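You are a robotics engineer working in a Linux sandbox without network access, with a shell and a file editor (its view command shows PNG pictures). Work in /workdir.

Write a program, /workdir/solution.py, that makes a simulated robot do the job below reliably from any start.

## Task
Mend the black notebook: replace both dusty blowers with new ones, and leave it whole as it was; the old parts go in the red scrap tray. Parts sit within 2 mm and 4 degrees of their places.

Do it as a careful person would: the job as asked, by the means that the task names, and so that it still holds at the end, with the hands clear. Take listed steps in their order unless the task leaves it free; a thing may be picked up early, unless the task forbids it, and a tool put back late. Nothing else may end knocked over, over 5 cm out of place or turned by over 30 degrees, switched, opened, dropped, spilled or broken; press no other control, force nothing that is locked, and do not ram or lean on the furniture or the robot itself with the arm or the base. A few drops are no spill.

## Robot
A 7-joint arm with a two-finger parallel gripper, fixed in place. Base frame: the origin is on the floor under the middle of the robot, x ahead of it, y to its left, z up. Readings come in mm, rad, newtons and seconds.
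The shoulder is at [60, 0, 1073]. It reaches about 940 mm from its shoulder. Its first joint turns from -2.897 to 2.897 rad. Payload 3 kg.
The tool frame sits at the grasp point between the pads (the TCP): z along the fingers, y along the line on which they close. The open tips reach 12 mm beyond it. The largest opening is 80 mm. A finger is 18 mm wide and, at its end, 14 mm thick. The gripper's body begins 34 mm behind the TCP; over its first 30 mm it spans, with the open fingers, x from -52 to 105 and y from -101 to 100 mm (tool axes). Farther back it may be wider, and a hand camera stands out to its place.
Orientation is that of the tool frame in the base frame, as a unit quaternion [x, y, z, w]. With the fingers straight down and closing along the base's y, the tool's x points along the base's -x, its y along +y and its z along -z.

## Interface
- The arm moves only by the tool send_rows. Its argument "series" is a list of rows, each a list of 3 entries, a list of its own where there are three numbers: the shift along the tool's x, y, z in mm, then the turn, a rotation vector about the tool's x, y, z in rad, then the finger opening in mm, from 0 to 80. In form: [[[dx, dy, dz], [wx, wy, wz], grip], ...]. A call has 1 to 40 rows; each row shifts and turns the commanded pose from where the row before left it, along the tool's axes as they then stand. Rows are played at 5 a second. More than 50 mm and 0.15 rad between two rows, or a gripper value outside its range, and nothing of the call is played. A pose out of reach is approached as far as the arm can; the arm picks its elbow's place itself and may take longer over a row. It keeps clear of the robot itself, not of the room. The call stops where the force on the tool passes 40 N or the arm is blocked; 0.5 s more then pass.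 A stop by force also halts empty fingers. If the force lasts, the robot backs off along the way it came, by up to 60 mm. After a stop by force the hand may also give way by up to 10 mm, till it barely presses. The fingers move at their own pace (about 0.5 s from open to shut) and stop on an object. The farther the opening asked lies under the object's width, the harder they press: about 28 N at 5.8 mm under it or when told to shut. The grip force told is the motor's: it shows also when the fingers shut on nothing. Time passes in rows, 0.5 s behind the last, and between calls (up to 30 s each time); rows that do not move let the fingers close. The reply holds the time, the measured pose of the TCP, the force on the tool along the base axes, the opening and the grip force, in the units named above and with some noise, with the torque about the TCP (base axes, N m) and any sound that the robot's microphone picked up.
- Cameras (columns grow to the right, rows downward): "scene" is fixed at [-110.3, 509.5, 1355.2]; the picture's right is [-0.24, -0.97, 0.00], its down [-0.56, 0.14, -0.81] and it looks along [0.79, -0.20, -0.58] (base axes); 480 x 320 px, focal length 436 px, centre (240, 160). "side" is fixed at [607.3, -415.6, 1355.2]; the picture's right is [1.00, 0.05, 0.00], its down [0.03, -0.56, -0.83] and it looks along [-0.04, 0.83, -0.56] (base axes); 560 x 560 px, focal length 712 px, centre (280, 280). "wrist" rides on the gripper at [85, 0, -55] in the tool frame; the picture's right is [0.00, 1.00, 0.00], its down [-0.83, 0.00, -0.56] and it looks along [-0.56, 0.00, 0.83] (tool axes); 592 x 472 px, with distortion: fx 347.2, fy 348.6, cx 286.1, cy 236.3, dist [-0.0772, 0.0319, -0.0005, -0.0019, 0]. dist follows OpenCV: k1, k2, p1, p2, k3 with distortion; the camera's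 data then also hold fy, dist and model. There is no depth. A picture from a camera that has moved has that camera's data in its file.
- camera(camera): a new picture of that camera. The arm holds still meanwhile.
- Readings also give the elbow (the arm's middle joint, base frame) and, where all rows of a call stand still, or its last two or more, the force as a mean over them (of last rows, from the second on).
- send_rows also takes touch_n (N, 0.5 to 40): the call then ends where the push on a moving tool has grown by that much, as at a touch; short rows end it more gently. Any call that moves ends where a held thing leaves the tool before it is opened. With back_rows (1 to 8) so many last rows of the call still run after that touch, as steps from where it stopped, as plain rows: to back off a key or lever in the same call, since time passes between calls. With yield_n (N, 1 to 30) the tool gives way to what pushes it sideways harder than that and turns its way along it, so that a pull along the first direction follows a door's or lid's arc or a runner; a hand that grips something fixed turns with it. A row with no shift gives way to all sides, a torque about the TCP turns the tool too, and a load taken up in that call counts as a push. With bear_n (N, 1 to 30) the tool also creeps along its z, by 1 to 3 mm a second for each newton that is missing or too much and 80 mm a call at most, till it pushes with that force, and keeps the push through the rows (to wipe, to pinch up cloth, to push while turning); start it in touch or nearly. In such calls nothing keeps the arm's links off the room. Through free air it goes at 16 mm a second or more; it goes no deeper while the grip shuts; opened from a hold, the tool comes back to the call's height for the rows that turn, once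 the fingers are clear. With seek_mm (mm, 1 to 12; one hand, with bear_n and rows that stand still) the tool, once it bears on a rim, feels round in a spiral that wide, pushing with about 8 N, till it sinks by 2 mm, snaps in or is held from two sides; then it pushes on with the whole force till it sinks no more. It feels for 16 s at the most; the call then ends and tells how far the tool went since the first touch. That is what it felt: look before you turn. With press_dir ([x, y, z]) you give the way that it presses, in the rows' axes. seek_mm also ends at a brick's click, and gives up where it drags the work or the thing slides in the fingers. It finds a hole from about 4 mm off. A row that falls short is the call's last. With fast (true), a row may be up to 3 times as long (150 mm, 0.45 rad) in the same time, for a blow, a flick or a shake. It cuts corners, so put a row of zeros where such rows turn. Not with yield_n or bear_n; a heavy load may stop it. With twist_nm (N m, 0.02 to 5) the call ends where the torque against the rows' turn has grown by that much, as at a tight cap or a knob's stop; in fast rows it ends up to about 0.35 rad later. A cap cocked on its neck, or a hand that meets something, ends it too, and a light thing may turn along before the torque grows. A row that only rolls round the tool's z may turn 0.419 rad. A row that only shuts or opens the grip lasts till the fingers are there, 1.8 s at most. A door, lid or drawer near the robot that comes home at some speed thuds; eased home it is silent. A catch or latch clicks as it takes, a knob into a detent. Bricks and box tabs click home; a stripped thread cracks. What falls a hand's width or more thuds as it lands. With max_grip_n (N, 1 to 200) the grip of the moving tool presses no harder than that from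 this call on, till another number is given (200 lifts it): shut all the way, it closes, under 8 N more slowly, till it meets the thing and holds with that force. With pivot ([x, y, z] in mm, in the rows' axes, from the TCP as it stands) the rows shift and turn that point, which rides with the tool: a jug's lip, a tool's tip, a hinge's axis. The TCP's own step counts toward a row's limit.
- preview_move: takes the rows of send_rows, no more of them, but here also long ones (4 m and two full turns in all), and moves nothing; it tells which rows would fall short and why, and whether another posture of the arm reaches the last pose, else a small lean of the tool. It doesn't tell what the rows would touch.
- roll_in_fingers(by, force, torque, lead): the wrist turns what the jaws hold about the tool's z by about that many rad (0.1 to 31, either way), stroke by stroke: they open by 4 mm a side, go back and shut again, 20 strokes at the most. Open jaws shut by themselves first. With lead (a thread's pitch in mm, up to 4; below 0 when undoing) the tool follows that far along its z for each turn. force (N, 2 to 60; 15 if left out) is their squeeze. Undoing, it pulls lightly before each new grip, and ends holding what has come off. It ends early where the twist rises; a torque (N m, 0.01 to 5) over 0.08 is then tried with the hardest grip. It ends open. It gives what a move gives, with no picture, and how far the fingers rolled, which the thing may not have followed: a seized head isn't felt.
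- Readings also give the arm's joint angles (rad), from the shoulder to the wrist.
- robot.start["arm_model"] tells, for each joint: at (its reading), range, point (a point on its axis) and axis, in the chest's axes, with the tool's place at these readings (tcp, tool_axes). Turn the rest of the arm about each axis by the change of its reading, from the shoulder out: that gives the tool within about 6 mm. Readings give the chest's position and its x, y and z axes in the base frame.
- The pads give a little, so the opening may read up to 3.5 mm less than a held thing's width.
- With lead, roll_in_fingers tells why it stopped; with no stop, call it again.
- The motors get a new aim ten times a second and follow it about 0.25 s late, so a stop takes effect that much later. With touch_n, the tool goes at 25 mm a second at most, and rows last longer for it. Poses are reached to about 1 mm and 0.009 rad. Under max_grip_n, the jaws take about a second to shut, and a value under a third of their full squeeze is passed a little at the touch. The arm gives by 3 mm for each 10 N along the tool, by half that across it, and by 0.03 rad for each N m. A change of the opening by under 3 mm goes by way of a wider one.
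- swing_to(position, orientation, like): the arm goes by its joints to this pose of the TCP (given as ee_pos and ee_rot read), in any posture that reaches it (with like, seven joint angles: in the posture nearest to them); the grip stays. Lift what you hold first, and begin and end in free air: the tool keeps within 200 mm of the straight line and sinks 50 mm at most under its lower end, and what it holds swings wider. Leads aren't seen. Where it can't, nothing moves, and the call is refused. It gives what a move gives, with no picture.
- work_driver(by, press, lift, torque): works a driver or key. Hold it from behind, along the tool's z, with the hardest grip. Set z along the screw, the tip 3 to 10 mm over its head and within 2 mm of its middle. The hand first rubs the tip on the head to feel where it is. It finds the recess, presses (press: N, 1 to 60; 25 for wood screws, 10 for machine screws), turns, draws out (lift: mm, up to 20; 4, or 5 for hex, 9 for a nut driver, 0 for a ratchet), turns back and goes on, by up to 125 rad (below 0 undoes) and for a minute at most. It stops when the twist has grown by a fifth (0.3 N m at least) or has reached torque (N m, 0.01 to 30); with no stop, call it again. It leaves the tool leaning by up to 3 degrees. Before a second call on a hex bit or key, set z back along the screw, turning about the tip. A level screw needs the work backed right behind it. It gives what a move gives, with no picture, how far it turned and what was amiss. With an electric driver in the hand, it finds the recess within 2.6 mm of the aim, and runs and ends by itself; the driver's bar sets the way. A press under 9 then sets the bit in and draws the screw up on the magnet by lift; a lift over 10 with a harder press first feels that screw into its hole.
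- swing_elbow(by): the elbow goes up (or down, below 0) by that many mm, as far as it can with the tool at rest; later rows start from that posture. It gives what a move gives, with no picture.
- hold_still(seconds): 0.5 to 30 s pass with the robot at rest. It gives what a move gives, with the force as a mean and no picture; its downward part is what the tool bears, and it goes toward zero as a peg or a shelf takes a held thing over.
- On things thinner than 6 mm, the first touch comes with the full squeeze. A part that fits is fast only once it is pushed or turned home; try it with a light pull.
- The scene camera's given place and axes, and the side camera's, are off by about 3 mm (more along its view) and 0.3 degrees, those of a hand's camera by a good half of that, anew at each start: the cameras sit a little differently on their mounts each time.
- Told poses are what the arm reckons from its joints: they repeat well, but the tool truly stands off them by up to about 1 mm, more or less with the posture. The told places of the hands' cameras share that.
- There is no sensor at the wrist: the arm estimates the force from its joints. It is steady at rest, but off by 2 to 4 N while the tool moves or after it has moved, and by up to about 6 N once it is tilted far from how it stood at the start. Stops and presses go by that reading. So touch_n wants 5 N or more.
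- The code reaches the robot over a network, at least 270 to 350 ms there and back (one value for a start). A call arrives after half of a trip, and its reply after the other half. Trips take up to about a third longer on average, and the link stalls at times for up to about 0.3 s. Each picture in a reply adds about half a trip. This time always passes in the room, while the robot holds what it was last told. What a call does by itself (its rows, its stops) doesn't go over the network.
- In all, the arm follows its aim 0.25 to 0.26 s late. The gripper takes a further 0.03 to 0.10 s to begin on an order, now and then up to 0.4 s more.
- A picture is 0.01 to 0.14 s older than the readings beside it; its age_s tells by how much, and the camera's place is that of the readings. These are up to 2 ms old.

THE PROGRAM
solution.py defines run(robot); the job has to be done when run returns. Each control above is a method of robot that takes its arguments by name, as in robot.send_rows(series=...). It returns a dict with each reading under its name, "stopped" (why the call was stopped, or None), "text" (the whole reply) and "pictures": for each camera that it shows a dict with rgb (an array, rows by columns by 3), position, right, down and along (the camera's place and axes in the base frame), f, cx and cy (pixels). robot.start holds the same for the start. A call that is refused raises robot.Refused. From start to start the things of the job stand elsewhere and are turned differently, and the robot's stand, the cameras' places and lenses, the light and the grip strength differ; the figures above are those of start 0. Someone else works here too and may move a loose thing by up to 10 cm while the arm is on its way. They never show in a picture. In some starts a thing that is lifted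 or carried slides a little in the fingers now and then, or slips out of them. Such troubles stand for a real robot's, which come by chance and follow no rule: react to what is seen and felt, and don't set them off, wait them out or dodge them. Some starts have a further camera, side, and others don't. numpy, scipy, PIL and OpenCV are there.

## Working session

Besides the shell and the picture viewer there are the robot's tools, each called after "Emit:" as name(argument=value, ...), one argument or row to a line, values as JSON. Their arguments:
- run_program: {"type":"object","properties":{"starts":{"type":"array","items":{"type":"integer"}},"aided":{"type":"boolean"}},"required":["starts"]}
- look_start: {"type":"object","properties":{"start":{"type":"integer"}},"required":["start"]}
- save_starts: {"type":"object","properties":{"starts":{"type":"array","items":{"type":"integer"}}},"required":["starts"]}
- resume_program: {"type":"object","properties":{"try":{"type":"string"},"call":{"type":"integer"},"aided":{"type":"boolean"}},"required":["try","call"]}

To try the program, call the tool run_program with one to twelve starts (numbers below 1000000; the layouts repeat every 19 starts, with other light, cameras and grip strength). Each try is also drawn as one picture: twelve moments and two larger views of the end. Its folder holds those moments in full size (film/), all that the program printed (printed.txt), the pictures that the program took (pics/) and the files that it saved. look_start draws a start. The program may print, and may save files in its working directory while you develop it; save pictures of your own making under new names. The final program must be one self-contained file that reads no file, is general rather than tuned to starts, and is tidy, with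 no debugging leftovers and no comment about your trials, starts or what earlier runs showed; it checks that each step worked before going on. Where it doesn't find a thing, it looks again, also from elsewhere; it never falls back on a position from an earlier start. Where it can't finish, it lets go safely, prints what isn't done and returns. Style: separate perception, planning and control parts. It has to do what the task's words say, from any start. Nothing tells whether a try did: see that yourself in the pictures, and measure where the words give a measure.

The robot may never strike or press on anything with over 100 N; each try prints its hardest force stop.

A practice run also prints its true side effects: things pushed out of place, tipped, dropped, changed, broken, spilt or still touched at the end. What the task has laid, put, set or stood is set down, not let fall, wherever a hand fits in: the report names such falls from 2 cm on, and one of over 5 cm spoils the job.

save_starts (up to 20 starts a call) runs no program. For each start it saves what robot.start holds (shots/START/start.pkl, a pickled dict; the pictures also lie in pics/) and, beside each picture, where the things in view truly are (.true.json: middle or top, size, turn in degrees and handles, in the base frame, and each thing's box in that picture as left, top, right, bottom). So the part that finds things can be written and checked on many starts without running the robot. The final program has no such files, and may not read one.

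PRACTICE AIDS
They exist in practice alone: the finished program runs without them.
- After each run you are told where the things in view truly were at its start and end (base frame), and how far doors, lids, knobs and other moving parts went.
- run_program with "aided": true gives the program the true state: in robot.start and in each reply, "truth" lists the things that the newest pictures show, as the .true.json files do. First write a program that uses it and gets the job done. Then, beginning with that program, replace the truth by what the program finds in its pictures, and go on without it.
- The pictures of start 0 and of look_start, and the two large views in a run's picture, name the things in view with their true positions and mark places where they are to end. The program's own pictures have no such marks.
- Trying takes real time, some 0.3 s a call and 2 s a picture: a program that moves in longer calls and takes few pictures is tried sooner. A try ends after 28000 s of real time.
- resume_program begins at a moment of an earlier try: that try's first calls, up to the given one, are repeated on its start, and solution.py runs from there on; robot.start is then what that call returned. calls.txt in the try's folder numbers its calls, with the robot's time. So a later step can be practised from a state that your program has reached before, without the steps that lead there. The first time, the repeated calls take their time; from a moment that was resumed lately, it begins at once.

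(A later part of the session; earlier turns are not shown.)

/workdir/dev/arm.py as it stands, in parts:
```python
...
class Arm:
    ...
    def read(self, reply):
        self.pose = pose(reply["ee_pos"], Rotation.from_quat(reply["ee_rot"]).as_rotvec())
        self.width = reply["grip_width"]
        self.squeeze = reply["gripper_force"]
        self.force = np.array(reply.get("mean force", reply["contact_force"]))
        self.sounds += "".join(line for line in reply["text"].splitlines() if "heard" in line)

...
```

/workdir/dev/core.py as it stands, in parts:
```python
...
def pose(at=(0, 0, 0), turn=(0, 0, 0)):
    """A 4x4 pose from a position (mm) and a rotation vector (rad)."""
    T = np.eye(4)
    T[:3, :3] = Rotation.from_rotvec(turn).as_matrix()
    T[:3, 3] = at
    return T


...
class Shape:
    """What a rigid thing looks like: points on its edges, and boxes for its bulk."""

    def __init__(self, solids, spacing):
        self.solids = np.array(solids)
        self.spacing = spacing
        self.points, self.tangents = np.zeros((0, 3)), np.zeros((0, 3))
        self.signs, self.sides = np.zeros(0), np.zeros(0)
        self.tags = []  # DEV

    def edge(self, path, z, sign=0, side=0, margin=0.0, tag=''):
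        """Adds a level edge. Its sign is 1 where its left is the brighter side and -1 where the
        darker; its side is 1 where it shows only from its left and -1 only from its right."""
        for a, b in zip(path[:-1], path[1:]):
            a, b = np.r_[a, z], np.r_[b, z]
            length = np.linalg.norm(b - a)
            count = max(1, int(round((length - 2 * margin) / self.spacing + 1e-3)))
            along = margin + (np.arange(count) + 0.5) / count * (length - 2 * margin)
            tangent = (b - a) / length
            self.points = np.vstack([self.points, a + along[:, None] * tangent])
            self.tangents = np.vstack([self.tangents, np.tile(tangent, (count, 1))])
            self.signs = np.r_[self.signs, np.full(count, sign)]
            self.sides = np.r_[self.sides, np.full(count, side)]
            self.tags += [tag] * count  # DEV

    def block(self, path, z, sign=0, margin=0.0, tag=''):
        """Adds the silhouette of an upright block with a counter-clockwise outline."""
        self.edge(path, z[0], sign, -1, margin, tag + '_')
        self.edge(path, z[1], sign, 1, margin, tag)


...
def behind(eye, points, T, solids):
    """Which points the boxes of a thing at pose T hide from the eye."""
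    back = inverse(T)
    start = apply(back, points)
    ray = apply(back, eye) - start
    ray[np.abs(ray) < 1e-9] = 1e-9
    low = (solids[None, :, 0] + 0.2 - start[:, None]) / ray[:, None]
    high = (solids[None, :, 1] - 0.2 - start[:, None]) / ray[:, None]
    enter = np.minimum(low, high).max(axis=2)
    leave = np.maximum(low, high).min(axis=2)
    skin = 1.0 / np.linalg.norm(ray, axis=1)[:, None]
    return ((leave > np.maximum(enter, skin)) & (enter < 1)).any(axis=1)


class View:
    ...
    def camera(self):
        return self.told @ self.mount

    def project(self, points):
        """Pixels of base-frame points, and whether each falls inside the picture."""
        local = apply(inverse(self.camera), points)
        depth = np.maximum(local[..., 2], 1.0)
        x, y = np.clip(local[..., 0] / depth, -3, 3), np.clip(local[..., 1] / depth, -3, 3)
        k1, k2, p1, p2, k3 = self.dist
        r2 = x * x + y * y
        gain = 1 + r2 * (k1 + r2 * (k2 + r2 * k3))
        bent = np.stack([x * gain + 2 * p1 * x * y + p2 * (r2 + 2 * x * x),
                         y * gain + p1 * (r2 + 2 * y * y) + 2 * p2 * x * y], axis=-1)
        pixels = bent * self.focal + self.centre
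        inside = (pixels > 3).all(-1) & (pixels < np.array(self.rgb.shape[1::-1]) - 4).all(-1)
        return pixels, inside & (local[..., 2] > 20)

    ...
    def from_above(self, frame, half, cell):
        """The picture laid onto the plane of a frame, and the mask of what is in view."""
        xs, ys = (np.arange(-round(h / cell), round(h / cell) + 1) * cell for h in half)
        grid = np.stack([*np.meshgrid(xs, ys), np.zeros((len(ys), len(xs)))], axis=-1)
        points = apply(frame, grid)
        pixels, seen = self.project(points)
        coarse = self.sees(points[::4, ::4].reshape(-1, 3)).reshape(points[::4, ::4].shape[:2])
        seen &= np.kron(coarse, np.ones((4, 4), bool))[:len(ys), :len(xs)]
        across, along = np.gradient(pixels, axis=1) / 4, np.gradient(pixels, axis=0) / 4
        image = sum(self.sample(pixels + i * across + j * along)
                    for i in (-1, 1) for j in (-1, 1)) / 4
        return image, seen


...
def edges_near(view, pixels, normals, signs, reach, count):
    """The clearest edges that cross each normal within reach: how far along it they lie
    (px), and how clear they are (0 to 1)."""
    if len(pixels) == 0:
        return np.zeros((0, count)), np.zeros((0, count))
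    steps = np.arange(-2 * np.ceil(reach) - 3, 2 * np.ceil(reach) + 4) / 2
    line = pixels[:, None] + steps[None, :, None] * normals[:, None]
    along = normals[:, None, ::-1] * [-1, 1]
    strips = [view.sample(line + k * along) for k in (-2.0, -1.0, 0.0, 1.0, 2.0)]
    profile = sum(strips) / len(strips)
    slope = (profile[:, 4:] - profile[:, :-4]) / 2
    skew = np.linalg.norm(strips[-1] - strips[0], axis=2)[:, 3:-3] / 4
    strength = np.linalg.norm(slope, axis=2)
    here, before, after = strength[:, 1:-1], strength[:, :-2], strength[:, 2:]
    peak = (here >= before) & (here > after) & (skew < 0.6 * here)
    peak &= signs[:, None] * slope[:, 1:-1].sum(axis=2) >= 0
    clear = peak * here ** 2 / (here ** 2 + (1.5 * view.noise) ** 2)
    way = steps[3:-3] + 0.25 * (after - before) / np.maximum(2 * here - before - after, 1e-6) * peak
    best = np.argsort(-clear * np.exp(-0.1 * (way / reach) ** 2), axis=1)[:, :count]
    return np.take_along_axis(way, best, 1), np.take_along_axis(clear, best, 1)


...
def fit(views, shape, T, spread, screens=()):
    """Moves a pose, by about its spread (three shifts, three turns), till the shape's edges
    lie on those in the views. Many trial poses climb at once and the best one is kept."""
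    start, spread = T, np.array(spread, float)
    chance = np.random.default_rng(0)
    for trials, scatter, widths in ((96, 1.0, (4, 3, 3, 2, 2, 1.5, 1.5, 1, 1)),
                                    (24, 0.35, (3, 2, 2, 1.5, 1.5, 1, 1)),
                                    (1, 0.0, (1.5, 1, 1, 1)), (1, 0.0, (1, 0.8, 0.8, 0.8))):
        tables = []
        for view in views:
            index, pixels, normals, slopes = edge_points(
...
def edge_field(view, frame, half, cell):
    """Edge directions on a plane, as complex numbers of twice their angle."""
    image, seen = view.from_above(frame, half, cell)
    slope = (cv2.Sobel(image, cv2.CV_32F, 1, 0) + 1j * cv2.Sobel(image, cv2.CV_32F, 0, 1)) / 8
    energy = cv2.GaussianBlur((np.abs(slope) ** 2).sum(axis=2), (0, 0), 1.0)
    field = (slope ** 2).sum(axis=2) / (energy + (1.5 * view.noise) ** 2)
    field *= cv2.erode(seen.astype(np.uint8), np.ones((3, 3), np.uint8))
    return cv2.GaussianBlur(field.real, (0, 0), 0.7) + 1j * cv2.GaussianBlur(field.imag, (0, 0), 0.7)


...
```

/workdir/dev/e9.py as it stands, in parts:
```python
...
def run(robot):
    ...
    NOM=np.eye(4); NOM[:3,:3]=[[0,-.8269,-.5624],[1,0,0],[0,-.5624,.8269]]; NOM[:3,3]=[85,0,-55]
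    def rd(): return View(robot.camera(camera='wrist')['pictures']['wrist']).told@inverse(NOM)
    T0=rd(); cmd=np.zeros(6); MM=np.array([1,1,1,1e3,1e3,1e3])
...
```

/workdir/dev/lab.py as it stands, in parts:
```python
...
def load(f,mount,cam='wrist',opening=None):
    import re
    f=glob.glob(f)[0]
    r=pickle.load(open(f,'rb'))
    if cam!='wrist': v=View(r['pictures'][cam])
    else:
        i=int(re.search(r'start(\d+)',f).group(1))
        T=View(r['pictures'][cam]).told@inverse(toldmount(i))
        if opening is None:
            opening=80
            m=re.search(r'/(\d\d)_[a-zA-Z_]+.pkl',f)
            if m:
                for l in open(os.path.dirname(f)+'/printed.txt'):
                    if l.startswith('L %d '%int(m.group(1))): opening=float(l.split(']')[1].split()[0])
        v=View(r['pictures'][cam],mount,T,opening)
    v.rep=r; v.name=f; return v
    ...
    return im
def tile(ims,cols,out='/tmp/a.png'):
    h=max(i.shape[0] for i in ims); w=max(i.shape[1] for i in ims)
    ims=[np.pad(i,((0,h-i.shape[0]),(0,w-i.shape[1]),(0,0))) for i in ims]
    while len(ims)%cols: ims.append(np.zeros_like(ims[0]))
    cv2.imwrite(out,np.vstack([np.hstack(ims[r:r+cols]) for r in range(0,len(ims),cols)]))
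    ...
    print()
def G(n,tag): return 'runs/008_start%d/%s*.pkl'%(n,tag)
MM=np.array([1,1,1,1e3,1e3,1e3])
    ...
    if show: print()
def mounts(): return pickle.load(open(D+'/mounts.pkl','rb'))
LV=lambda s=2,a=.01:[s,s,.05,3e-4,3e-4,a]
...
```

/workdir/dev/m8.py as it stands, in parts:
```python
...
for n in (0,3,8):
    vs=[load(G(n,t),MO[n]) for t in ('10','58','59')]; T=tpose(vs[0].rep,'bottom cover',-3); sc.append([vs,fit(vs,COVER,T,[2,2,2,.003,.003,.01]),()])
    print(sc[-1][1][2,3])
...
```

```bash
cd /workdir && mkdir -p src && cat > src/1_geometry.py <<'E'
"""Replaces the two dusty blowers of the black notebook.

The bottom cover and the heat pipe are laid aside, the dusty blowers go into the scrap tray,
the new ones into their seats, and the pipe and the cover go back. Things are found by fitting
models of their edges to the pictures of the wrist camera. Every move of a part is checked by
a new look and repeated from there if it did not work. Lengths are in mm, angles in rad.
"""

from dataclasses import dataclass
from itertools import product
from typing import Callable

import cv2
import numpy as np
from scipy import fft
from scipy.optimize import least_squares
from scipy.spatial.transform import Rotation

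# ======================================================================
# Geometry
# ======================================================================


def pose(at=(0, 0, 0), turn=(0, 0, 0)):
    """A 4x4 pose from a position and a rotation vector."""
    T = np.eye(4)
    T[:3, :3] = Rotation.from_rotvec(turn).as_matrix()
    T[:3, 3] = at
    return T


def level(x, y, z, yaw=0.0):
    return pose((x, y, z), (0, 0, yaw))


def inverse(T):
    out = np.eye(4)
    out[:3, :3] = T[:3, :3].T
    out[:3, 3] = -T[:3, :3].T @ T[:3, 3]
    return out


def apply(T, points):
    return np.asarray(points, float) @ T[:3, :3].T + T[:3, 3]


def turn_of(T):
    return Rotation.from_matrix(T[:3, :3]).as_rotvec()


def offset(A, B):
    """B as seen from A: three shifts and three turns."""
    D = inverse(A) @ B
    return np.r_[D[:3, 3], turn_of(D)]


def distance(A, B):
    return np.linalg.norm(A[:3, 3] - B[:3, 3])


def yaw_of(T):
    return np.arctan2(T[1, 0], T[0, 0])


def tilt_of(T):
    return np.arccos(min(1.0, abs(T[2, 2])))


def flat(T):
    return level(*T[:3, 3], yaw_of(T))


def raised(T, by):
    return level(0, 0, by) @ T


def wrap(angle):
    return (angle + np.pi) % (2 * np.pi) - np.pi


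def box(x, y, z):
    """An axis-parallel box, as its low and its high corner, from three spans."""
    return np.sort(np.array([x, y, z], float), axis=1).T


def walls(x, y, thickness, z):
    """The four walls round a rectangle with the outer half sizes x and y."""
    return [wall for side in (-1, 1)
            for wall in (box((-x, x), (side * y, side * (y - thickness)), z),
                         box((side * x, side * (x - thickness)), (-y, y), z))]


def faces(solids, spacing, end):
    """Points over the low (end 0) or the high (end 1) z faces of boxes."""
    points = []
    for solid in solids:
        xs, ys = (np.linspace(a, b, int(np.ceil((b - a) / spacing)) + 1) for a, b in solid.T[:2])
        points += [(x, y, solid[end, 2]) for x in xs for y in ys]
    return np.array(points)


def rectangle(x, y):
    return [(x[0], y[0]), (x[1], y[0]), (x[1], y[1]), (x[0], y[1]), (x[0], y[0])]


def arc(x, y, radius, start=0.0, end=2 * np.pi, pieces=24):
    angles = np.linspace(start, end, pieces + 1)
    return list(zip(x + radius * np.cos(angles), y + radius * np.sin(angles)))


def rounded(x, y, radius):
    path = []
    for k, (sx, sy) in enumerate(((1, 1), (-1, 1), (-1, -1), (1, -1))):
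        path += arc(sx * (x - radius), sy * (y - radius), radius,
                    k * np.pi / 2, (k + 1) * np.pi / 2, 5)
    return path + path[:1]


def mirrored(path, sx, sy=1, at=(0, 0)):
    """A mirrored and shifted path that keeps its sense of rotation."""
    return [(at[0] + sx * x, at[1] + sy * y) for x, y in path][::sx * sy]


E
cat > src/2_things.py <<'E'
# ======================================================================
# The things. Each frame lies on the thing's top; as the parts sit in the
# notebook, x runs along its long side and y toward its hinges.
# ======================================================================


class Shape:
    """What a rigid thing looks like: points on its edges, and boxes for its bulk."""

    def __init__(self, solids, spacing, plane=0.0):
        self.solids = np.array(solids)
        self.underside = faces(self.solids, 7.0, 0)
        self.depth = -self.solids[:, 0, 2].min()
        self.spacing = spacing
        self.plane = plane
        self.points, self.tangents = np.zeros((0, 3)), np.zeros((0, 3))
        self.signs, self.sides = np.zeros(0), np.zeros(0)

    def edge(self, path, z, sign=0, side=0, margin=0.0):
        """Adds a level edge. Its sign is 1 where its left is the brighter side and -1 where the
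        darker; its side is 1 where it shows only from its left and -1 only from its right."""
        for a, b in zip(path[:-1], path[1:]):
            a, b = np.r_[a, z], np.r_[b, z]
            length = np.linalg.norm(b - a)
            count = max(1, round((length - 2 * margin) / self.spacing))
            along = margin + (np.arange(count) + 0.5) / count * (length - 2 * margin)
            tangent = (b - a) / length
            self.points = np.vstack([self.points, a + along[:, None] * tangent])
            self.tangents = np.vstack([self.tangents, np.tile(tangent, (count, 1))])
            self.signs = np.r_[self.signs, np.full(count, sign)]
            self.sides = np.r_[self.sides, np.full(count, side)]

    def block(self, path, z, sign=0, margin=0.0):
        """Adds the silhouette of an upright block with a counter-clockwise outline."""
        self.edge(path, z[0], sign, -1, margin)
        self.edge(path, z[1], sign, 1, margin)


CORNERS = list(product((-1, 1), (-1, 1)))
BLOWER_SEATS = [level(-98, 42, -6.3), level(98, 42, -6.3)]
PIPE_SEAT = level(0, 42, -3.7)
BOARD, TABLE = -28.0, -42.0


def cover_shape():
    feet = [box((sx * 96.5, sx * 127.5), (sy * 73, sy * 83), (0, 9)) for sx, sy in CORNERS]
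    shape = Shape([box((-141.5, 141.5), (-96.5, 96.5), (-3, 0)),
                   box((-49, 49), (-21.5, 21.5), (0, 9.5)), *feet], spacing=3.0)
    shape.edge(rectangle((-141.5, 141.5), (-96.5, 96.5)), 0, margin=1)
    shape.block(rectangle((-50, 50), (-21.9, 21.9)), (0, 9.5), margin=5)
    for x in range(-42, 43, 7):
        shape.edge(rectangle((x - 1.55, x + 1.55), (-16, 16)), 10.2, margin=1)
    for sx, sy in CORNERS:
        shape.edge(mirrored(rectangle((95.6, 128.3), (72.6, 83.3)), sx, sy), 9.2, margin=3)
        for y in range(22, 59, 6):
            shape.edge(mirrored(rectangle((70, 110), (y - 1.1, y + 1.1)), sx, sy), 0.2, margin=0.7)
    return shape


def case_shape():
    floor = -17.3
    posts = [box((x - 4.5, x + 4.5), (y - 4.5, y + 4.5), (floor, -3))
             for x, y in [(-137.5, -5), (137.5, -12), (0, 92.5), (-42, -92.5),
                          *((sx * 137.5, sy * 92.5) for sx, sy in CORNERS)]]
    shape = Shape([box((-145, 145), (-100, 100), (BOARD, floor)), *walls(145, 100, 3, (floor, 0)),
                   box((-131.5, -48.5), (-85.5, -18.5), (floor, -11)),
                   box((-34.7, 124.7), (-85.8, -28.3), (floor, -7)),
                   box((-34, 34), (-17, 11), (floor, -13.6)),
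                   *(box((x - 3.8, x + 3.8), (9.2, 13.8), (floor, -14.6)) for x in (-98, 98)),
                   *posts], spacing=2.5, plane=-16.6)
    shape.edge(rectangle((-145.1, 145.1), (-100.1, 100.1)), 0.1, sign=-1, side=1, margin=2)
    shape.edge(rectangle((-142.1, 142.1), (-97.1, 97.1)), 0, sign=1, side=-1, margin=12)
    shape.edge(rectangle((-142, 142), (-97, 97)), floor, sign=1, side=1, margin=12)
    shape.block([(64, -20.7), (64, 87), (-64, 87), (-64, -15)], (floor, -16), margin=1)
    shape.edge(rectangle((-131.6, -48.5), (-85.5, -18.5)), -11, sign=1, margin=1)
    shape.edge(rectangle((-128.2, -52.2), (-40.1, -22.1)), -11, sign=-1, margin=1)
    shape.block(rectangle((-34.8, 124.8), (-85.8, -28.2)), (floor, -7), sign=-1, margin=2)
    shape.block(rectangle((-34.1, 34.1), (-17.1, 11.1)), (-16, -13.6), sign=-1, margin=1)
    shape.edge(rectangle((-11, 11), (33, 51)), -14.3, sign=1, margin=1)
    for seat, (sx, sy) in product(BLOWER_SEATS, CORNERS):
        bracket = mirrored([(29.4, 18), (29.4, 29.4), (18, 29.4)], sx, sy, seat[:2, 3])
        shape.block(bracket, (floor, -13.3), sign=-1, margin=1)
    return shape


def blower_shape():
    shape = Shape([box((-26.7, 26.7), (-11, 26.7), (-11, 0)), box((-22, 22), (-22, 0), (-11, 0)),
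                   box((-11, 11), (-26.7, 0), (-11, 0))], spacing=1.5)
    outline = [(27, -11.2), (27, 27), (-27, 27), *arc(-11.2, -11.2, 15.8, np.pi, 1.5 * np.pi, 10),
               *arc(11.2, -11.2, 15.8, 1.5 * np.pi, 2 * np.pi, 10)]
    shape.edge(outline, -0.1)
    shape.edge(outline, -11.1, side=-1)
    shape.edge(arc(0, -3, 18.9, pieces=64), -0.1, sign=-1)
    shape.edge(arc(0, -3, 9.6, pieces=32), -0.4, sign=1)
    shape.edge(rectangle((-4.1, 4.1), (-26.1, -22.8)), 0, margin=0.5)
    return shape


def pipe_shape():
    tube = [((20, 55), (-3.7, 3.7)), ((55, 67), (-2, 11)), ((67, 79), (6, 20)),
            ((78, 88), (16, 30)), ((84, 94), (28, 42)), ((93, 126), (36.4, 43.8))]
    shape = Shape([box((-20, 20), (-17, 17), (-10.6, -0.2)),
                   *(box((k * 71, k * 124.6), (31.8, 45.2), (-13.5, -2.4)) for k in (-1, 1)),
                   *(box(k * np.array(x), y, (-1.5, 0.3)) for x, y in tube for k in (-1, 1))],
                  spacing=1.5)
    spine = np.array([(22, 0), (55, 0), (79.1, 17.1), (93.2, 40.1), (121, 40.1)])
    for k in (-1, 1):
        shape.block(mirrored([(20, 7), (20, 17), (-20, 17), (-20, 7)], k, k), (-2.1, 0), margin=1)
        shape.block(mirrored([(86, 45.4), (71, 45.4), (71, 31.6), (80, 31.6)], k),
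                    (-13.5, -2.3), margin=1)
        shape.edge(mirrored([(98, 31.6), (124.5, 31.6)], k), -2.3, side=1, margin=1)
        for a, b in zip(spine[:-1], spine[1:]):
            half = 3.7 * (b - a)[::-1] * [-1, 1] / np.linalg.norm(b - a)
            shape.edge(mirrored([a - half, b - half], k), 0.4, margin=2)
            shape.edge(mirrored([b + half, a + half], k), 0.4, margin=2)
    for sx, sy in CORNERS:
        shape.edge(arc(sx * 15, sy * 12, 2.3, pieces=10), 0.7, sign=1)
    return shape


def tray_shape():
    shape = Shape([box((-92, 92), (-59.5, 59.5), (-24, -20)), *walls(94.8, 62.3, 2.5, (-24, -0.2))],
                  spacing=3.0)
    shape.edge(rounded(94.8, 62.3, 10), 0, side=1)
    shape.edge(rounded(92.3, 59.9, 8), 0.1)
    return shape


def spots(path, z=0.0):
    return np.array([(x, y, z) for x, y in path], float)


def redness(rgb):
    return (rgb[0] - rgb[1]) / (rgb[0] + rgb[1] + 1)


def dust(colour):
    """How bright a blower's housing is beside its hub: dust makes the two alike."""
    housing, hub = colour(spots(arc(0, -3, 21.5))), colour(spots(arc(0, -3, 6)))
    return housing.sum() / (hub.sum() + 1)


def marked(colour):
    """Whether a blower's red mark is where it belongs, unless it is hidden."""
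    mark = colour(spots((x, -24.5) for x in range(-2, 3)))
    return not redness(mark) < redness(colour(spots(arc(0, -3, 21.5)))) + 0.06


@dataclass(frozen=True)
class Kind:
    """How a kind of thing is recognised, and how it is held."""

    shape: Shape
    cell: float                 # the grain of the search for it
    stand_off: float            # how far above it the tool stands for a good look
    coloured: Callable = lambda colour: True
    turns: float = np.pi        # the range of turns that the search tells apart
    tilts: tuple = ()           # how it may lie after a fall
    width: float = 0.0          # between the fingers
    tips: tuple = ()            # how far below its top they reach: by choice and at most
    headings: tuple = (0.0, np.pi)


def blower_kind(coloured):
    return Kind(blower_shape(), 1.25, 65, coloured, turns=2 * np.pi, tilts=(0.25, 0.5, 0.75),
                width=54, tips=(6.6, 10.2), headings=(0.0, np.pi, np.pi / 2, -np.pi / 2))


CASE = Kind(case_shape(), 2.0, 110)
TRAY = Kind(tray_shape(), 2.0, 110,
            lambda colour: redness(colour(spots(rounded(84, 52, 8), -20))) > 0.12)
COVER = Kind(cover_shape(), 2.5, 105, tilts=(0.07, 0.14, 0.21), width=44, tips=(-1.3, -1.0))
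PIPE = Kind(pipe_shape(), 2.0, 90, tilts=(0.09, 0.18, 0.3), width=34, tips=(8.3, 8.8))
OLD_BLOWER = blower_kind(lambda colour: marked(colour) and dust(colour) > 0.72)
NEW_BLOWER = blower_kind(lambda colour: marked(colour) and dust(colour) < 0.72)


class Thing:
    """A thing on the bench, where it was last seen, and the thing that it rests in."""

    def __init__(self, name, kind):
        self.name, self.kind = name, kind
        self.pose = None
        self.holder = None

    @property
    def body(self):
        return self.pose, self.kind.shape.solids


# The hand, in the tool frame.
TIP = 12.0
CAMERA = pose((85, 0, -55), (0, -np.arctan2(85, 125), 0)) @ level(0, 0, 0, np.pi / 2)
HAND_BODY = np.array([box((-35, 35), (-101, 101), (-64, -34)), box((-52, 35), (-50, 50), (-64, -34)),
                      box((35, 105), (-25, 25), (-80, -44))])


def finger_solids(opening, slack=0.0):
    steps = [((-9, 9), (0, 14), (-10, TIP)), ((-9, 9), (4, 20), (-22, -4)),
             ((-10, 10), (1, 27), (-50, -16))]
    solids = np.array([box(x, side * (opening / 2 + np.array(y)), z)
                       for x, y, z in steps for side in (-1, 1)])
    return solids + [[-slack], [slack]]


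E
cat > src/3_perception.py <<'E'
# ======================================================================
# Perception: pictures
# ======================================================================


def behind(eye, points, T, solids):
    """Which points the boxes of a thing at pose T hide from the eye."""
    back = inverse(T)
    start = apply(back, points)
    ray = apply(back, eye) - start
    ray[np.abs(ray) < 1e-9] = 1e-9
    low = (solids[None, :, 0] + 0.2 - start[:, None]) / ray[:, None]
    high = (solids[None, :, 1] - 0.2 - start[:, None]) / ray[:, None]
    enter = np.minimum(low, high).max(axis=2)
    leave = np.maximum(low, high).min(axis=2)
    skin = 1.0 / np.linalg.norm(ray, axis=1)[:, None]
    return ((leave > np.maximum(enter, skin)) & (enter < 1)).any(axis=1)


class View:
    """One picture with its camera; for the wrist camera, also the tool's pose."""

    def __init__(self, picture, mount=None, opening=80.0):
        self.rgb = cv2.GaussianBlur(picture["rgb"].astype(np.float32), (0, 0), 0.7)
        self.focal = np.array([picture["f"], picture.get("fy", picture["f"])])
        self.centre = np.array([picture["cx"], picture["cy"]]) - 0.5
        self.dist = np.array(picture.get("dist", np.zeros(5)), float)
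        axes = np.column_stack([picture["right"], picture["down"], picture["along"]])
        self.told = pose(picture["position"], Rotation.from_matrix(axes).as_rotvec())
        self.camera, self.screens = self.told, []
        if mount is not None:
            self.camera = self.told @ mount
            self.tool = self.told @ inverse(CAMERA)
            self.screens = [(self.tool, finger_solids(opening, slack=1.5))]
        slope = np.linalg.norm(self.rgb[:, 2:] - self.rgb[:, :-2], axis=2) / 2
        self.noise = max(0.5, float(np.percentile(slope, 35)))

    def project(self, points):
        """Pixels of base-frame points, and whether each falls inside the picture."""
        local = apply(inverse(self.camera), points)
        depth = np.maximum(local[..., 2], 1.0)
        x, y = np.clip(local[..., 0] / depth, -3, 3), np.clip(local[..., 1] / depth, -3, 3)
        k1, k2, p1, p2, k3 = self.dist
        r2 = x * x + y * y
        gain = 1 + r2 * (k1 + r2 * (k2 + r2 * k3))
        bent = np.stack([x * gain + 2 * p1 * x * y + p2 * (r2 + 2 * x * x),
                         y * gain + p1 * (r2 + 2 * y * y) + 2 * p2 * x * y], axis=-1)
        pixels = bent * self.focal + self.centre
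        inside = (pixels > 3).all(-1) & (pixels < np.array(self.rgb.shape[1::-1]) - 4).all(-1)
        return pixels, inside & (local[..., 2] > 20) & (r2 < 3)

    def sample(self, pixels):
        pixels = pixels.astype(np.float32)
        return cv2.remap(self.rgb, pixels[..., 0], pixels[..., 1], cv2.INTER_LINEAR,
                         borderMode=cv2.BORDER_REPLICATE)

    def sees(self, points, screens=()):
        seen = self.project(points)[1]
        for T, solids in [*self.screens, *screens]:
            seen[seen] = ~behind(self.camera[:3, 3], points[seen], T, solids)
        return seen

    def colour(self, points, screens=()):
        """The median colour at some points; not a number where they are hidden."""
        seen = self.sees(points, screens)
        if seen.mean() < 0.25:
            return np.full(3, np.nan)
        return np.median(self.sample(self.project(points[seen])[0][None])[0], axis=0)

    def from_above(self, frame, half, cell):
        """The picture laid onto the plane of a frame, and the mask of what is in view."""
        xs, ys = (np.arange(-round(h / cell), round(h / cell) + 1) * cell for h in half)
        points = apply(frame, np.stack([*np.meshgrid(xs, ys), np.zeros((len(ys), len(xs)))], -1))
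        pixels, seen = self.project(points)
        coarse = self.sees(points[::4, ::4].reshape(-1, 3)).reshape(points[::4, ::4].shape[:2])
        seen &= np.kron(coarse, np.ones((4, 4), bool))[:len(ys), :len(xs)]
        across, along = np.gradient(pixels, axis=1) / 4, np.gradient(pixels, axis=0) / 4
        return sum(self.sample(pixels + i * across + j * along) for i, j in CORNERS) / 4, seen


# ======================================================================
# Perception: fitting a shape to the edges in a picture
# ======================================================================


def edge_points(view, shape, T, screens, limit=None):
    """The edge points in view: sign, pixel, normal in the picture, and the slopes at which
    each moves along that normal (px) as the thing shifts and turns in its own frame."""
    points = apply(T, shape.points)
    to_camera = inverse(view.camera) @ T
    facing = np.cross(shape.tangents, inverse(to_camera)[:3, 3] - shape.points)[:, 2]
    index = np.flatnonzero((facing * shape.sides >= 0)
                           & view.sees(points, [(T, shape.solids), *screens]))
    if limit and len(index) > limit:
        index = index[np.linspace(0, len(index) - 1, limit).astype(int)]
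    pixels = view.project(points[index])[0]
    along = view.project(points[index] + 0.1 * shape.tangents[index] @ T[:3, :3].T)[0] - pixels
    normals = along[:, ::-1] * [1, -1] / (np.linalg.norm(along, axis=1)[:, None] + 1e-12)
    local = apply(to_camera, shape.points[index])
    push = normals * view.focal / local[:, 2:]
    push = np.column_stack([push, -(push * local[:, :2]).sum(axis=1) / local[:, 2]])
    push = push @ to_camera[:3, :3]
    slopes = np.hstack([push, np.cross(shape.points[index], push)])
    return shape.signs[index], pixels, normals, slopes.astype(np.float32)


def edges_near(view, signs, pixels, normals, reach, count):
    """The clearest edges that cross each normal within reach: how far along it they lie
    (px), and how clear they are (0 to 1)."""
    steps = np.arange(-2 * np.ceil(reach) - 3, 2 * np.ceil(reach) + 4, dtype=np.float32) / 2
    line = pixels[:, None] + steps[None, :, None] * normals[:, None]
    along = normals[:, None, ::-1] * [-1, 1]
    strips = [view.sample(line + k * along) for k in (-2, -1, 0, 1, 2)]
    profile = sum(strips) / len(strips)
    slope = (profile[:, 4:] - profile[:, :-4]) / 2
    skew = np.linalg.norm(strips[-1] - strips[0], axis=2)[:, 3:-3] / 4
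    strength = np.linalg.norm(slope, axis=2)
    here, before, after = strength[:, 1:-1], strength[:, :-2], strength[:, 2:]
    peak = (here >= before) & (here > after) & (skew < 0.6 * here)
    peak &= signs[:, None] * slope[:, 1:-1].sum(axis=2) >= 0
    clear = peak * here ** 2 / (here ** 2 + (1.5 * view.noise) ** 2)
    way = steps[3:-3] + peak * (after - before) / np.maximum(4 * (2 * here - before - after), 1e-6)
    best = np.argsort(-clear * np.exp(-0.1 * (way / reach) ** 2), axis=1)[:, :count]
    return np.take_along_axis(way, best, 1), np.take_along_axis(clear, best, 1)


def fit(view, shape, T, spread, screens=()):
    """Moves a pose, by about its spread (three shifts, three turns), till the shape's edges
    lie on those in the picture. Many trial poses climb at once and the best one is kept."""
    start, spread = T, np.array(spread, float)
    chance = np.random.default_rng(0)
    for trials, scatter, widths in ((96, 1.0, (4, 3, 3, 2, 2, 1.5, 1.5, 1, 1)),
                                    (24, 0.35, (3, 2, 2, 1.5, 1.5, 1, 1)),
                                    (1, 0.0, (1.5, 1, 1, 1)), (1, 0.0, (1, 0.8, 0.8, 0.8))):
        *points, slopes = edge_points(view, shape, T, screens, 500 if trials > 1 else None)
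        if len(slopes) == 0:
            break
        reach = min(30, 3 + 2.5 * scatter * np.linalg.norm(slopes * spread, axis=1).mean())
        ways, clears = edges_near(view, *points, reach, 5)
        squares = (slopes[:, :, None] * slopes[:, None, :]).reshape(-1, 36)
        steps = chance.normal(size=(trials, 6)) * spread * scatter
        steps[0] = 0
        gone = offset(start, T)
        for width in widths:
            misses = ways - (steps.astype(np.float32) @ slopes.T)[:, :, None]
            likes = clears * np.exp(-0.5 * (misses / width) ** 2)
            strain = (gone + steps) / spread
            score = likes.max(axis=2).sum(axis=1) - 0.5 * (strain ** 2).sum(axis=1)
            weights = likes ** 2 / (likes.sum(axis=2, keepdims=True) + 0.02)
            firmness = (weights.sum(axis=2) @ squares).reshape(-1, 6, 6) + np.diag(spread ** -2)
            pull = (weights * misses).sum(axis=2) @ slopes - strain / spread
            steps += np.linalg.solve(firmness, pull[:, :, None])[:, :, 0]
        step = steps[score.argmax()]
        T = T @ pose(step[:3], step[3:])
    return T


def likeness(view, kind, T, screens=()):
    """The share of a thing's edges in view that the picture bears out at this pose; zero where
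    too little of it shows or its colours are wrong."""
    *points, slopes = edge_points(view, kind.shape, T, screens)
    if len(slopes) < 70 or not kind.coloured(lambda own: view.colour(apply(T, own), screens)):
        return 0.0
    ways, clears = edges_near(view, *points, 2.0, 2)
    return float((clears * np.exp(-0.5 * ways ** 2)).max(axis=1).mean())


LIKE_ENOUGH = 0.52


# ======================================================================
# Perception: searching a picture
# ======================================================================


def edge_field(view, frame, half, cell):
    """Edge directions on a plane, as complex numbers of twice their angle."""
    image, seen = view.from_above(frame, half, cell)
    slope = (cv2.Sobel(image, cv2.CV_32F, 1, 0) + 1j * cv2.Sobel(image, cv2.CV_32F, 0, 1)) / 8
    energy = cv2.GaussianBlur((np.abs(slope) ** 2).sum(axis=2), (0, 0), 1.0)
    field = (slope ** 2).sum(axis=2) / (energy + (1.5 * view.noise) ** 2)
    field *= cv2.erode(seen.astype(np.uint8), np.ones((3, 3), np.uint8))
    real, imaginary = (cv2.GaussianBlur(part, (0, 0), 0.7) for part in (field.real, field.imag))
    return (real + 1j * imaginary).astype(np.complex64)


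def sweep(view, kind, frames, span, turns):
    """Scored poses at which a thing may lie on the planes of the frames, within span of their
    origins and turned by up to half of turns either way."""
    shape, cell = kind.shape, kind.cell
    own = np.abs(shape.points[:, 2] - shape.plane) < 1.5
    points, tangents = (part[own, :2] @ [1, 1j] for part in (shape.points, shape.tangents))
    rim = int(np.abs(points).max() / cell) + 2
    middle = round(span / cell)
    size = [fft.next_fast_len(2 * (middle + rim) + 1)] * 2
    yaws = np.arange(-turns / 2, turns / 2, 2.5 / rim)
    stencils = np.zeros((len(yaws), *size), np.complex64)
    for stencil, spin in zip(stencils, np.exp(1j * yaws)):
        at = np.round(points * spin / cell)
        np.add.at(stencil, (at.imag.astype(int), at.real.astype(int)), -(tangents * spin) ** 2)
    stencils = np.conj(fft.fft2(stencils, overwrite_x=True))
    inner, near, found = slice(rim, rim + 2 * middle + 1), round(6 / cell), []
    for frame in frames:
        field = edge_field(view, frame @ level(0, 0, shape.plane), [(middle + rim) * cell] * 2, cell)
        scores = fft.ifft2(fft.fft2(field, size) * stencils, overwrite_x=True).real[:, inner, inner]
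        for _ in range(6):
            k, row, column = np.unravel_index(scores.argmax(), scores.shape)
            found.append((scores[k, row, column],
                          frame @ level((column - middle) * cell, (row - middle) * cell, 0, yaws[k])))
            scores[np.abs(wrap(yaws - yaws[k])) < 0.6, max(0, row - near):row + near + 1,
                   max(0, column - near):column + near + 1] = -np.inf
    return found


def best_pose(view, kind, seeds, spread, screens=(), taken=()):
    """Fits the most promising seeds; the best pose that is not taken by another thing, or None."""
    tried, best, best_likeness = [], None, LIKE_ENOUGH
    for _, seed in sorted(seeds, key=lambda scored: -scored[0]):
        if any(distance(seed, other) < 25 for other in taken) or any(
                np.linalg.norm(offset(other, seed) / spread) < 2 for other in tried):
            continue
        tried.append(seed)
        T = fit(view, kind.shape, seed, spread, screens)
        T = fit(view, kind.shape, T, np.array(spread) / 2, screens)
        share = likeness(view, kind, T, screens)
        if share > best_likeness:
            best, best_likeness = T, share
        if len(tried) == 16:
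            break
    return best


def search(view, kind, around, heights, span, screens=(), taken=()):
    """The pose of a thing that lies about level near a pose, its top at one of the heights."""
    frames = [level(*around[:2, 3], z, yaw_of(around)) for z in heights]
    seeds = sweep(view, kind, frames, span, kind.turns)
    turn = kind.cell / 70
    return best_pose(view, kind, seeds, (2, 2, 4, turn, turn, turn), screens, taken)


def search_tilted(view, kind, around, heights, span, screens=(), taken=()):
    """The pose of a thing that has come to lie aslant near a pose."""
    slants = [pose(turn=(tilt * np.cos(way), tilt * np.sin(way), 0))
              for tilt in kind.tilts for way in np.arange(8) * np.pi / 4]
    frames = [level(*around[:2, 3], z, yaw_of(around)) @ slant for z in heights for slant in slants]
    seeds = sweep(view, kind, frames, span, 1.2)
    turn = kind.tilts[0] / 3
    return best_pose(view, kind, seeds, (2.5, 2.5, 4, turn, turn, turn / 2), screens, taken)


def dark_on_blue(view, frame, span):
    """Places on a plane where something large and dark lies on blue, the likeliest first."""
    cell = 10.0
    image, seen = view.from_above(frame, (span, span), cell)
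    bright = image.mean(axis=2)
    blue = seen & (image[..., 2] - image[..., 0] > 0.3 * bright) & (image[..., 1] > image[..., 0])
    dark = seen & ~blue & (bright < 0.6 * np.percentile(bright[seen], 75))
    radius = np.hypot(*np.mgrid[-22:23, -22:23]) * cell
    disc, ring = (radius < 90).astype(float), ((radius > 110) & (radius < 220)).astype(float)
    score = cv2.filter2D(dark.astype(float), -1, disc / disc.sum()) ** 2
    score *= cv2.filter2D(blue.astype(float), -1, ring / ring.sum())
    places = []
    for _ in range(2):
        row, column = np.unravel_index(score.argmax(), score.shape)
        if score[row, column] > 0.01:
            places.append(frame @ level(column * cell - span, row * cell - span, 0))
        score[max(0, row - 20):row + 21, max(0, column - 20):column + 21] = 0
    return places


def clutter(view, frame, half, cell):
    """A map of a plane that is 1 where there is an edge or nothing can be seen."""
    image, seen = view.from_above(frame, half, cell)
    image = cv2.GaussianBlur(image, (0, 0), 1.0)
    slope = np.hypot(*np.gradient(image, axis=(0, 1))) / (image + 10)
    return (~seen | (slope.max(axis=2) > 0.08)).astype(np.float32)


def solve_mount(views, poses):
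    """The correction of the wrist camera's mount under which all views put one level thing in
    the same place; also that place, and the largest misfit."""
    corners = spots(rectangle((-90, 90), (-50, 50))[:4])
    seen = [apply(inverse(view.camera) @ T, corners) for view, T in zip(views, poses)]

    def misfits(x):
        mount, place = pose(x[:3], x[3:6]), level(*x[6:])
        return np.ravel([apply(view.told @ mount, own) - apply(place, corners)
                         for view, own in zip(views, seen)])

    def costs(x):
        return np.r_[misfits(x) / 0.5, x[:3] / 3, x[3:6] / 0.004]

    x = least_squares(costs, np.r_[np.zeros(6), poses[0][:3, 3], yaw_of(poses[0])],
                      x_scale=[1, 1, 1, 0.01, 0.01, 0.01, 1, 1, 1, 0.01]).x
    return pose(x[:3], x[3:6]), level(*x[6:]), np.abs(misfits(x)).max()


E
cat > dev/lab2.py <<'E'
import os,sys,glob,pickle,time,re
os.environ.setdefault('OMP_NUM_THREADS','1'); os.environ.setdefault('OPENBLAS_NUM_THREADS','1')
D=os.path.dirname(os.path.abspath(__file__))
for _f in sorted(glob.glob(D+'/../src/[1-9]_*.py')): exec(compile(open(_f).read(),_f,'exec'))
np.set_printoptions(suppress=True,linewidth=200,precision=2)
MM=np.array([1,1,1,1e3,1e3,1e3])
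def load(f,mount,opening=None):
    f=glob.glob(f)[0]; r=pickle.load(open(f,'rb'))
    if opening is None:
        opening=r.get('width',80); m=re.search(r'/(\d\d)_[a-zA-Z_]+.pkl',f)
        if m:
            for l in open(os.path.dirname(f)+'/printed.txt'):
                if l.startswith('L %d '%int(m.group(1))): opening=float(l.split(']')[1].split()[0])
    v=View(r['pictures']['wrist'],mount,opening); v.rep=r; v.name=f; return v
def G(n,tag): return 'runs/008_start%d/%s*.pkl'%(n,tag)
def mounts(): return pickle.load(open(D+'/mounts.pkl','rb'))
def overlay(v,items,s=1.5,gamma=.6,scr=(),text=''):
    im=(255*(np.clip(v.rgb,0,255)/255)**gamma).astype(np.uint8)[:,:,::-1]
    im=cv2.resize(im,None,fx=s,fy=s,interpolation=cv2.INTER_CUBIC)
    for kind,T in items:
        if T is None: continue
        *pts,J=edge_points(v,kind.shape,T,scr)
        if len(J)==0: continue
        w,c=edges_near(v,*pts,2.0,2); q=(c*np.exp(-.5*w**2)).max(1)
        for p,g in zip(pts[1],q): cv2.circle(im,tuple(np.round(((p+.5)*s-.5)*16).astype(int)),14,(0,255,0) if g>.35 else (0,0,255),-1,cv2.LINE_AA,4)
    cv2.putText(im,text,(5,20),0,.6,(0,255,255),2)
    return im
def tile(ims,cols,out='/tmp/a.png'):
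    h=max(i.shape[0] for i in ims); w=max(i.shape[1] for i in ims)
    ims=[np.pad(i,((0,h-i.shape[0]),(0,w-i.shape[1]),(0,0))) for i in ims]
    while len(ims)%cols: ims.append(np.zeros_like(ims[0]))
    cv2.imwrite(out,np.vstack([np.hstack(ims[r:r+cols]) for r in range(0,len(ims),cols)]))
def tpose(rep,name,dz,near=None,dy=0):
    c=[t for t in rep['truth'] if t['name']==name]
    if not c: return None
    t=min(c,key=lambda t:0 if near is None else np.linalg.norm(np.array(t['centre'])[:2]-near[:2]))
    return level(*t['centre'],np.radians(t['yaw']))@level(0,dy,dz)
def truecover(i):
    import json
    for f in glob.glob('shots/%d/pics/*.true.json'%i):
        d=json.load(open(f)); d=d if isinstance(d,list) else d.get('things',d.get('truth'))
        for t in d:
            if t['name']=='bottom cover': return level(*t['centre'][:2],762,np.radians(t['yaw']))
E
cat > dev/t1.py <<'E'
from lab2 import *
print(CAMERA.round(4))
for i in range(19):
    s=pickle.load(open('shots/%d/start.pkl'%i,'rb')); T=truecover(i); out=[]
    for c in ('scene','side'):
        if c in s['pictures']: out.append([offset(T,p)[:2].round().tolist() for p in dark_on_blue(View(s['pictures'][c]),level(60,0,755),900)])
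    print(i,apply(inverse(T),[60,0,0])[:2],out)
MO=mounts()
for n in (0,2,3,8):
    T=truecover(n); v=load(G(n,'01'),MO[n]); t=time.time()
    C=search(v,COVER,T@level(60,-50,0,.7),(740,755,770),170); t1=time.time()
    Y=search(v,TRAY,T@level(230,0,0,.4),(758,),150); t2=time.time()
    B=search(v,NEW_BLOWER,T@level(230,0,0,.4),(731,745,759),150); t3=time.time()
    print(n,[(offset(T,X)*MM).round(1).tolist()+[round(likeness(v,k,X),2)] if X is not None else None for k,X in ((COVER,C),(TRAY,Y),(NEW_BLOWER,B))],np.diff([t,t1,t2,t3]))
E
time python3 dev/t1.py
```

```text
[[  0.    -0.83  -0.56  85.  ]
 [  1.     0.     0.     0.  ]
 [  0.    -0.56   0.83 -55.  ]
 [  0.     0.     0.     1.  ]]
0 [ -36.77 -602.45] [[[20.0, 6.0], [437.0, 197.0]], [[41.0, -1.0], [288.0, 204.0]]]
1 [-170. -595.] [[[40.0, -5.0], [300.0, 195.0]], [[40.0, -5.0], [300.0, 205.0]]]
2 [ -80. -435.] [[[30.0, -5.0], [290.0, 205.0]], [[40.0, 5.0], [290.0, 215.0]]]
3 [  12.73 -452.55] [[[20.0, 7.0], [296.0, -85.0]], [[27.0, 0.0], [274.0, -92.0]]]
4 [-120. -545.] [[[20.0, 5.0], [310.0, 215.0]], [[10.0, 5.0], [320.0, 215.0]]]
5 [ -70. -545.] [[[10.0, -15.0], [390.0, 185.0]], [[40.0, -5.0], [280.0, 205.0]]]
6 [  12.73 -452.55] [[[34.0, -7.0], [288.0, 205.0]], [[6.0, -7.0], [288.0, -92.0]]]
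7 [-170. -595.] [[[40.0, -5.0], [300.0, 205.0]], [[30.0, 5.0], [290.0, -85.0]]]
8 [ -30. -385.] [[[30.0, -5.0], [290.0, 205.0]], [[10.0, -5.0], [320.0, 195.0]]]
9 [ -80. -435.] [[[40.0, -5.0], [310.0, 205.0]], [[20.0, -5.0], [310.0, 205.0]]]
10 [ -70. -495.] [[[0.0, -5.0], [350.0, -55.0]], [[10.0, -5.0], [310.0, -65.0]]]
11 [-170. -545.] [[[40.0, -5.0], [290.0, 195.0]], [[10.0, -5.0], [350.0, 195.0]]]
12 [ -70. -595.] [[[20.0, 5.0], [320.0, 215.0]], [[30.0, 5.0], [320.0, 215.0]]]
13 [ -70. -495.] [[[30.0, 5.0], [330.0, 205.0]], [[30.0, 5.0], [310.0, 235.0]]]
14 [-137.18 -452.55] [[[25.0, -7.0], [273.0, 198.0]], [[33.0, 0.0], [252.0, 205.0]]]
15 [-120. -545.] [[[20.0, 5.0], [280.0, -25.0]], [[50.0, 5.0], [290.0, 225.0]]]
16 [-120. -645.] [[[30.0, 5.0], [320.0, 225.0]], [[50.0, 5.0], [270.0, 235.0]]]
17 [  12.73 -552.96] [[[13.0, 13.0], [317.0, 232.0]], [[41.0, -1.0], [288.0, 218.0]]]
18 [ -70. -545.] [[[50.0, -5.0], [320.0, 205.0]], [[40.0, 5.0], [310.0, 215.0]]]
0 [[-1.1, 0.3, -0.5, -2.3, 0.4, 3.0, 0.83], None, [239.4, 61.5, -12.7, 7.3, -8.0, -0.5, 0.82]] [4.02 0.9  2.58]
2 [[-0.1, -0.7, -0.6, -4.7, 0.8, -1.6, 0.86], None, [240.9, 59.7, -13.3, 4.5, -10.3, -2.6, 0.8]] [4.   0.87 2.31]
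3 [[-0.1, 0.4, -0.5, -4.2, -0.6, 2.5, 0.82], None, [239.1, 60.5, -10.4, 1.7, 3.6, 4.7, 0.8]] [3.88 0.95 2.21]
8 [[-0.0, 0.9, -0.3, 0.0, 0.9, 2.3, 0.9], None, [240.6, 62.2, -12.7, 14.8, -8.9, 6.1, 0.85]] [3.75 0.84 2.25]
real	0m30.514s
user	0m28.101s
sys	0m1.646s
```

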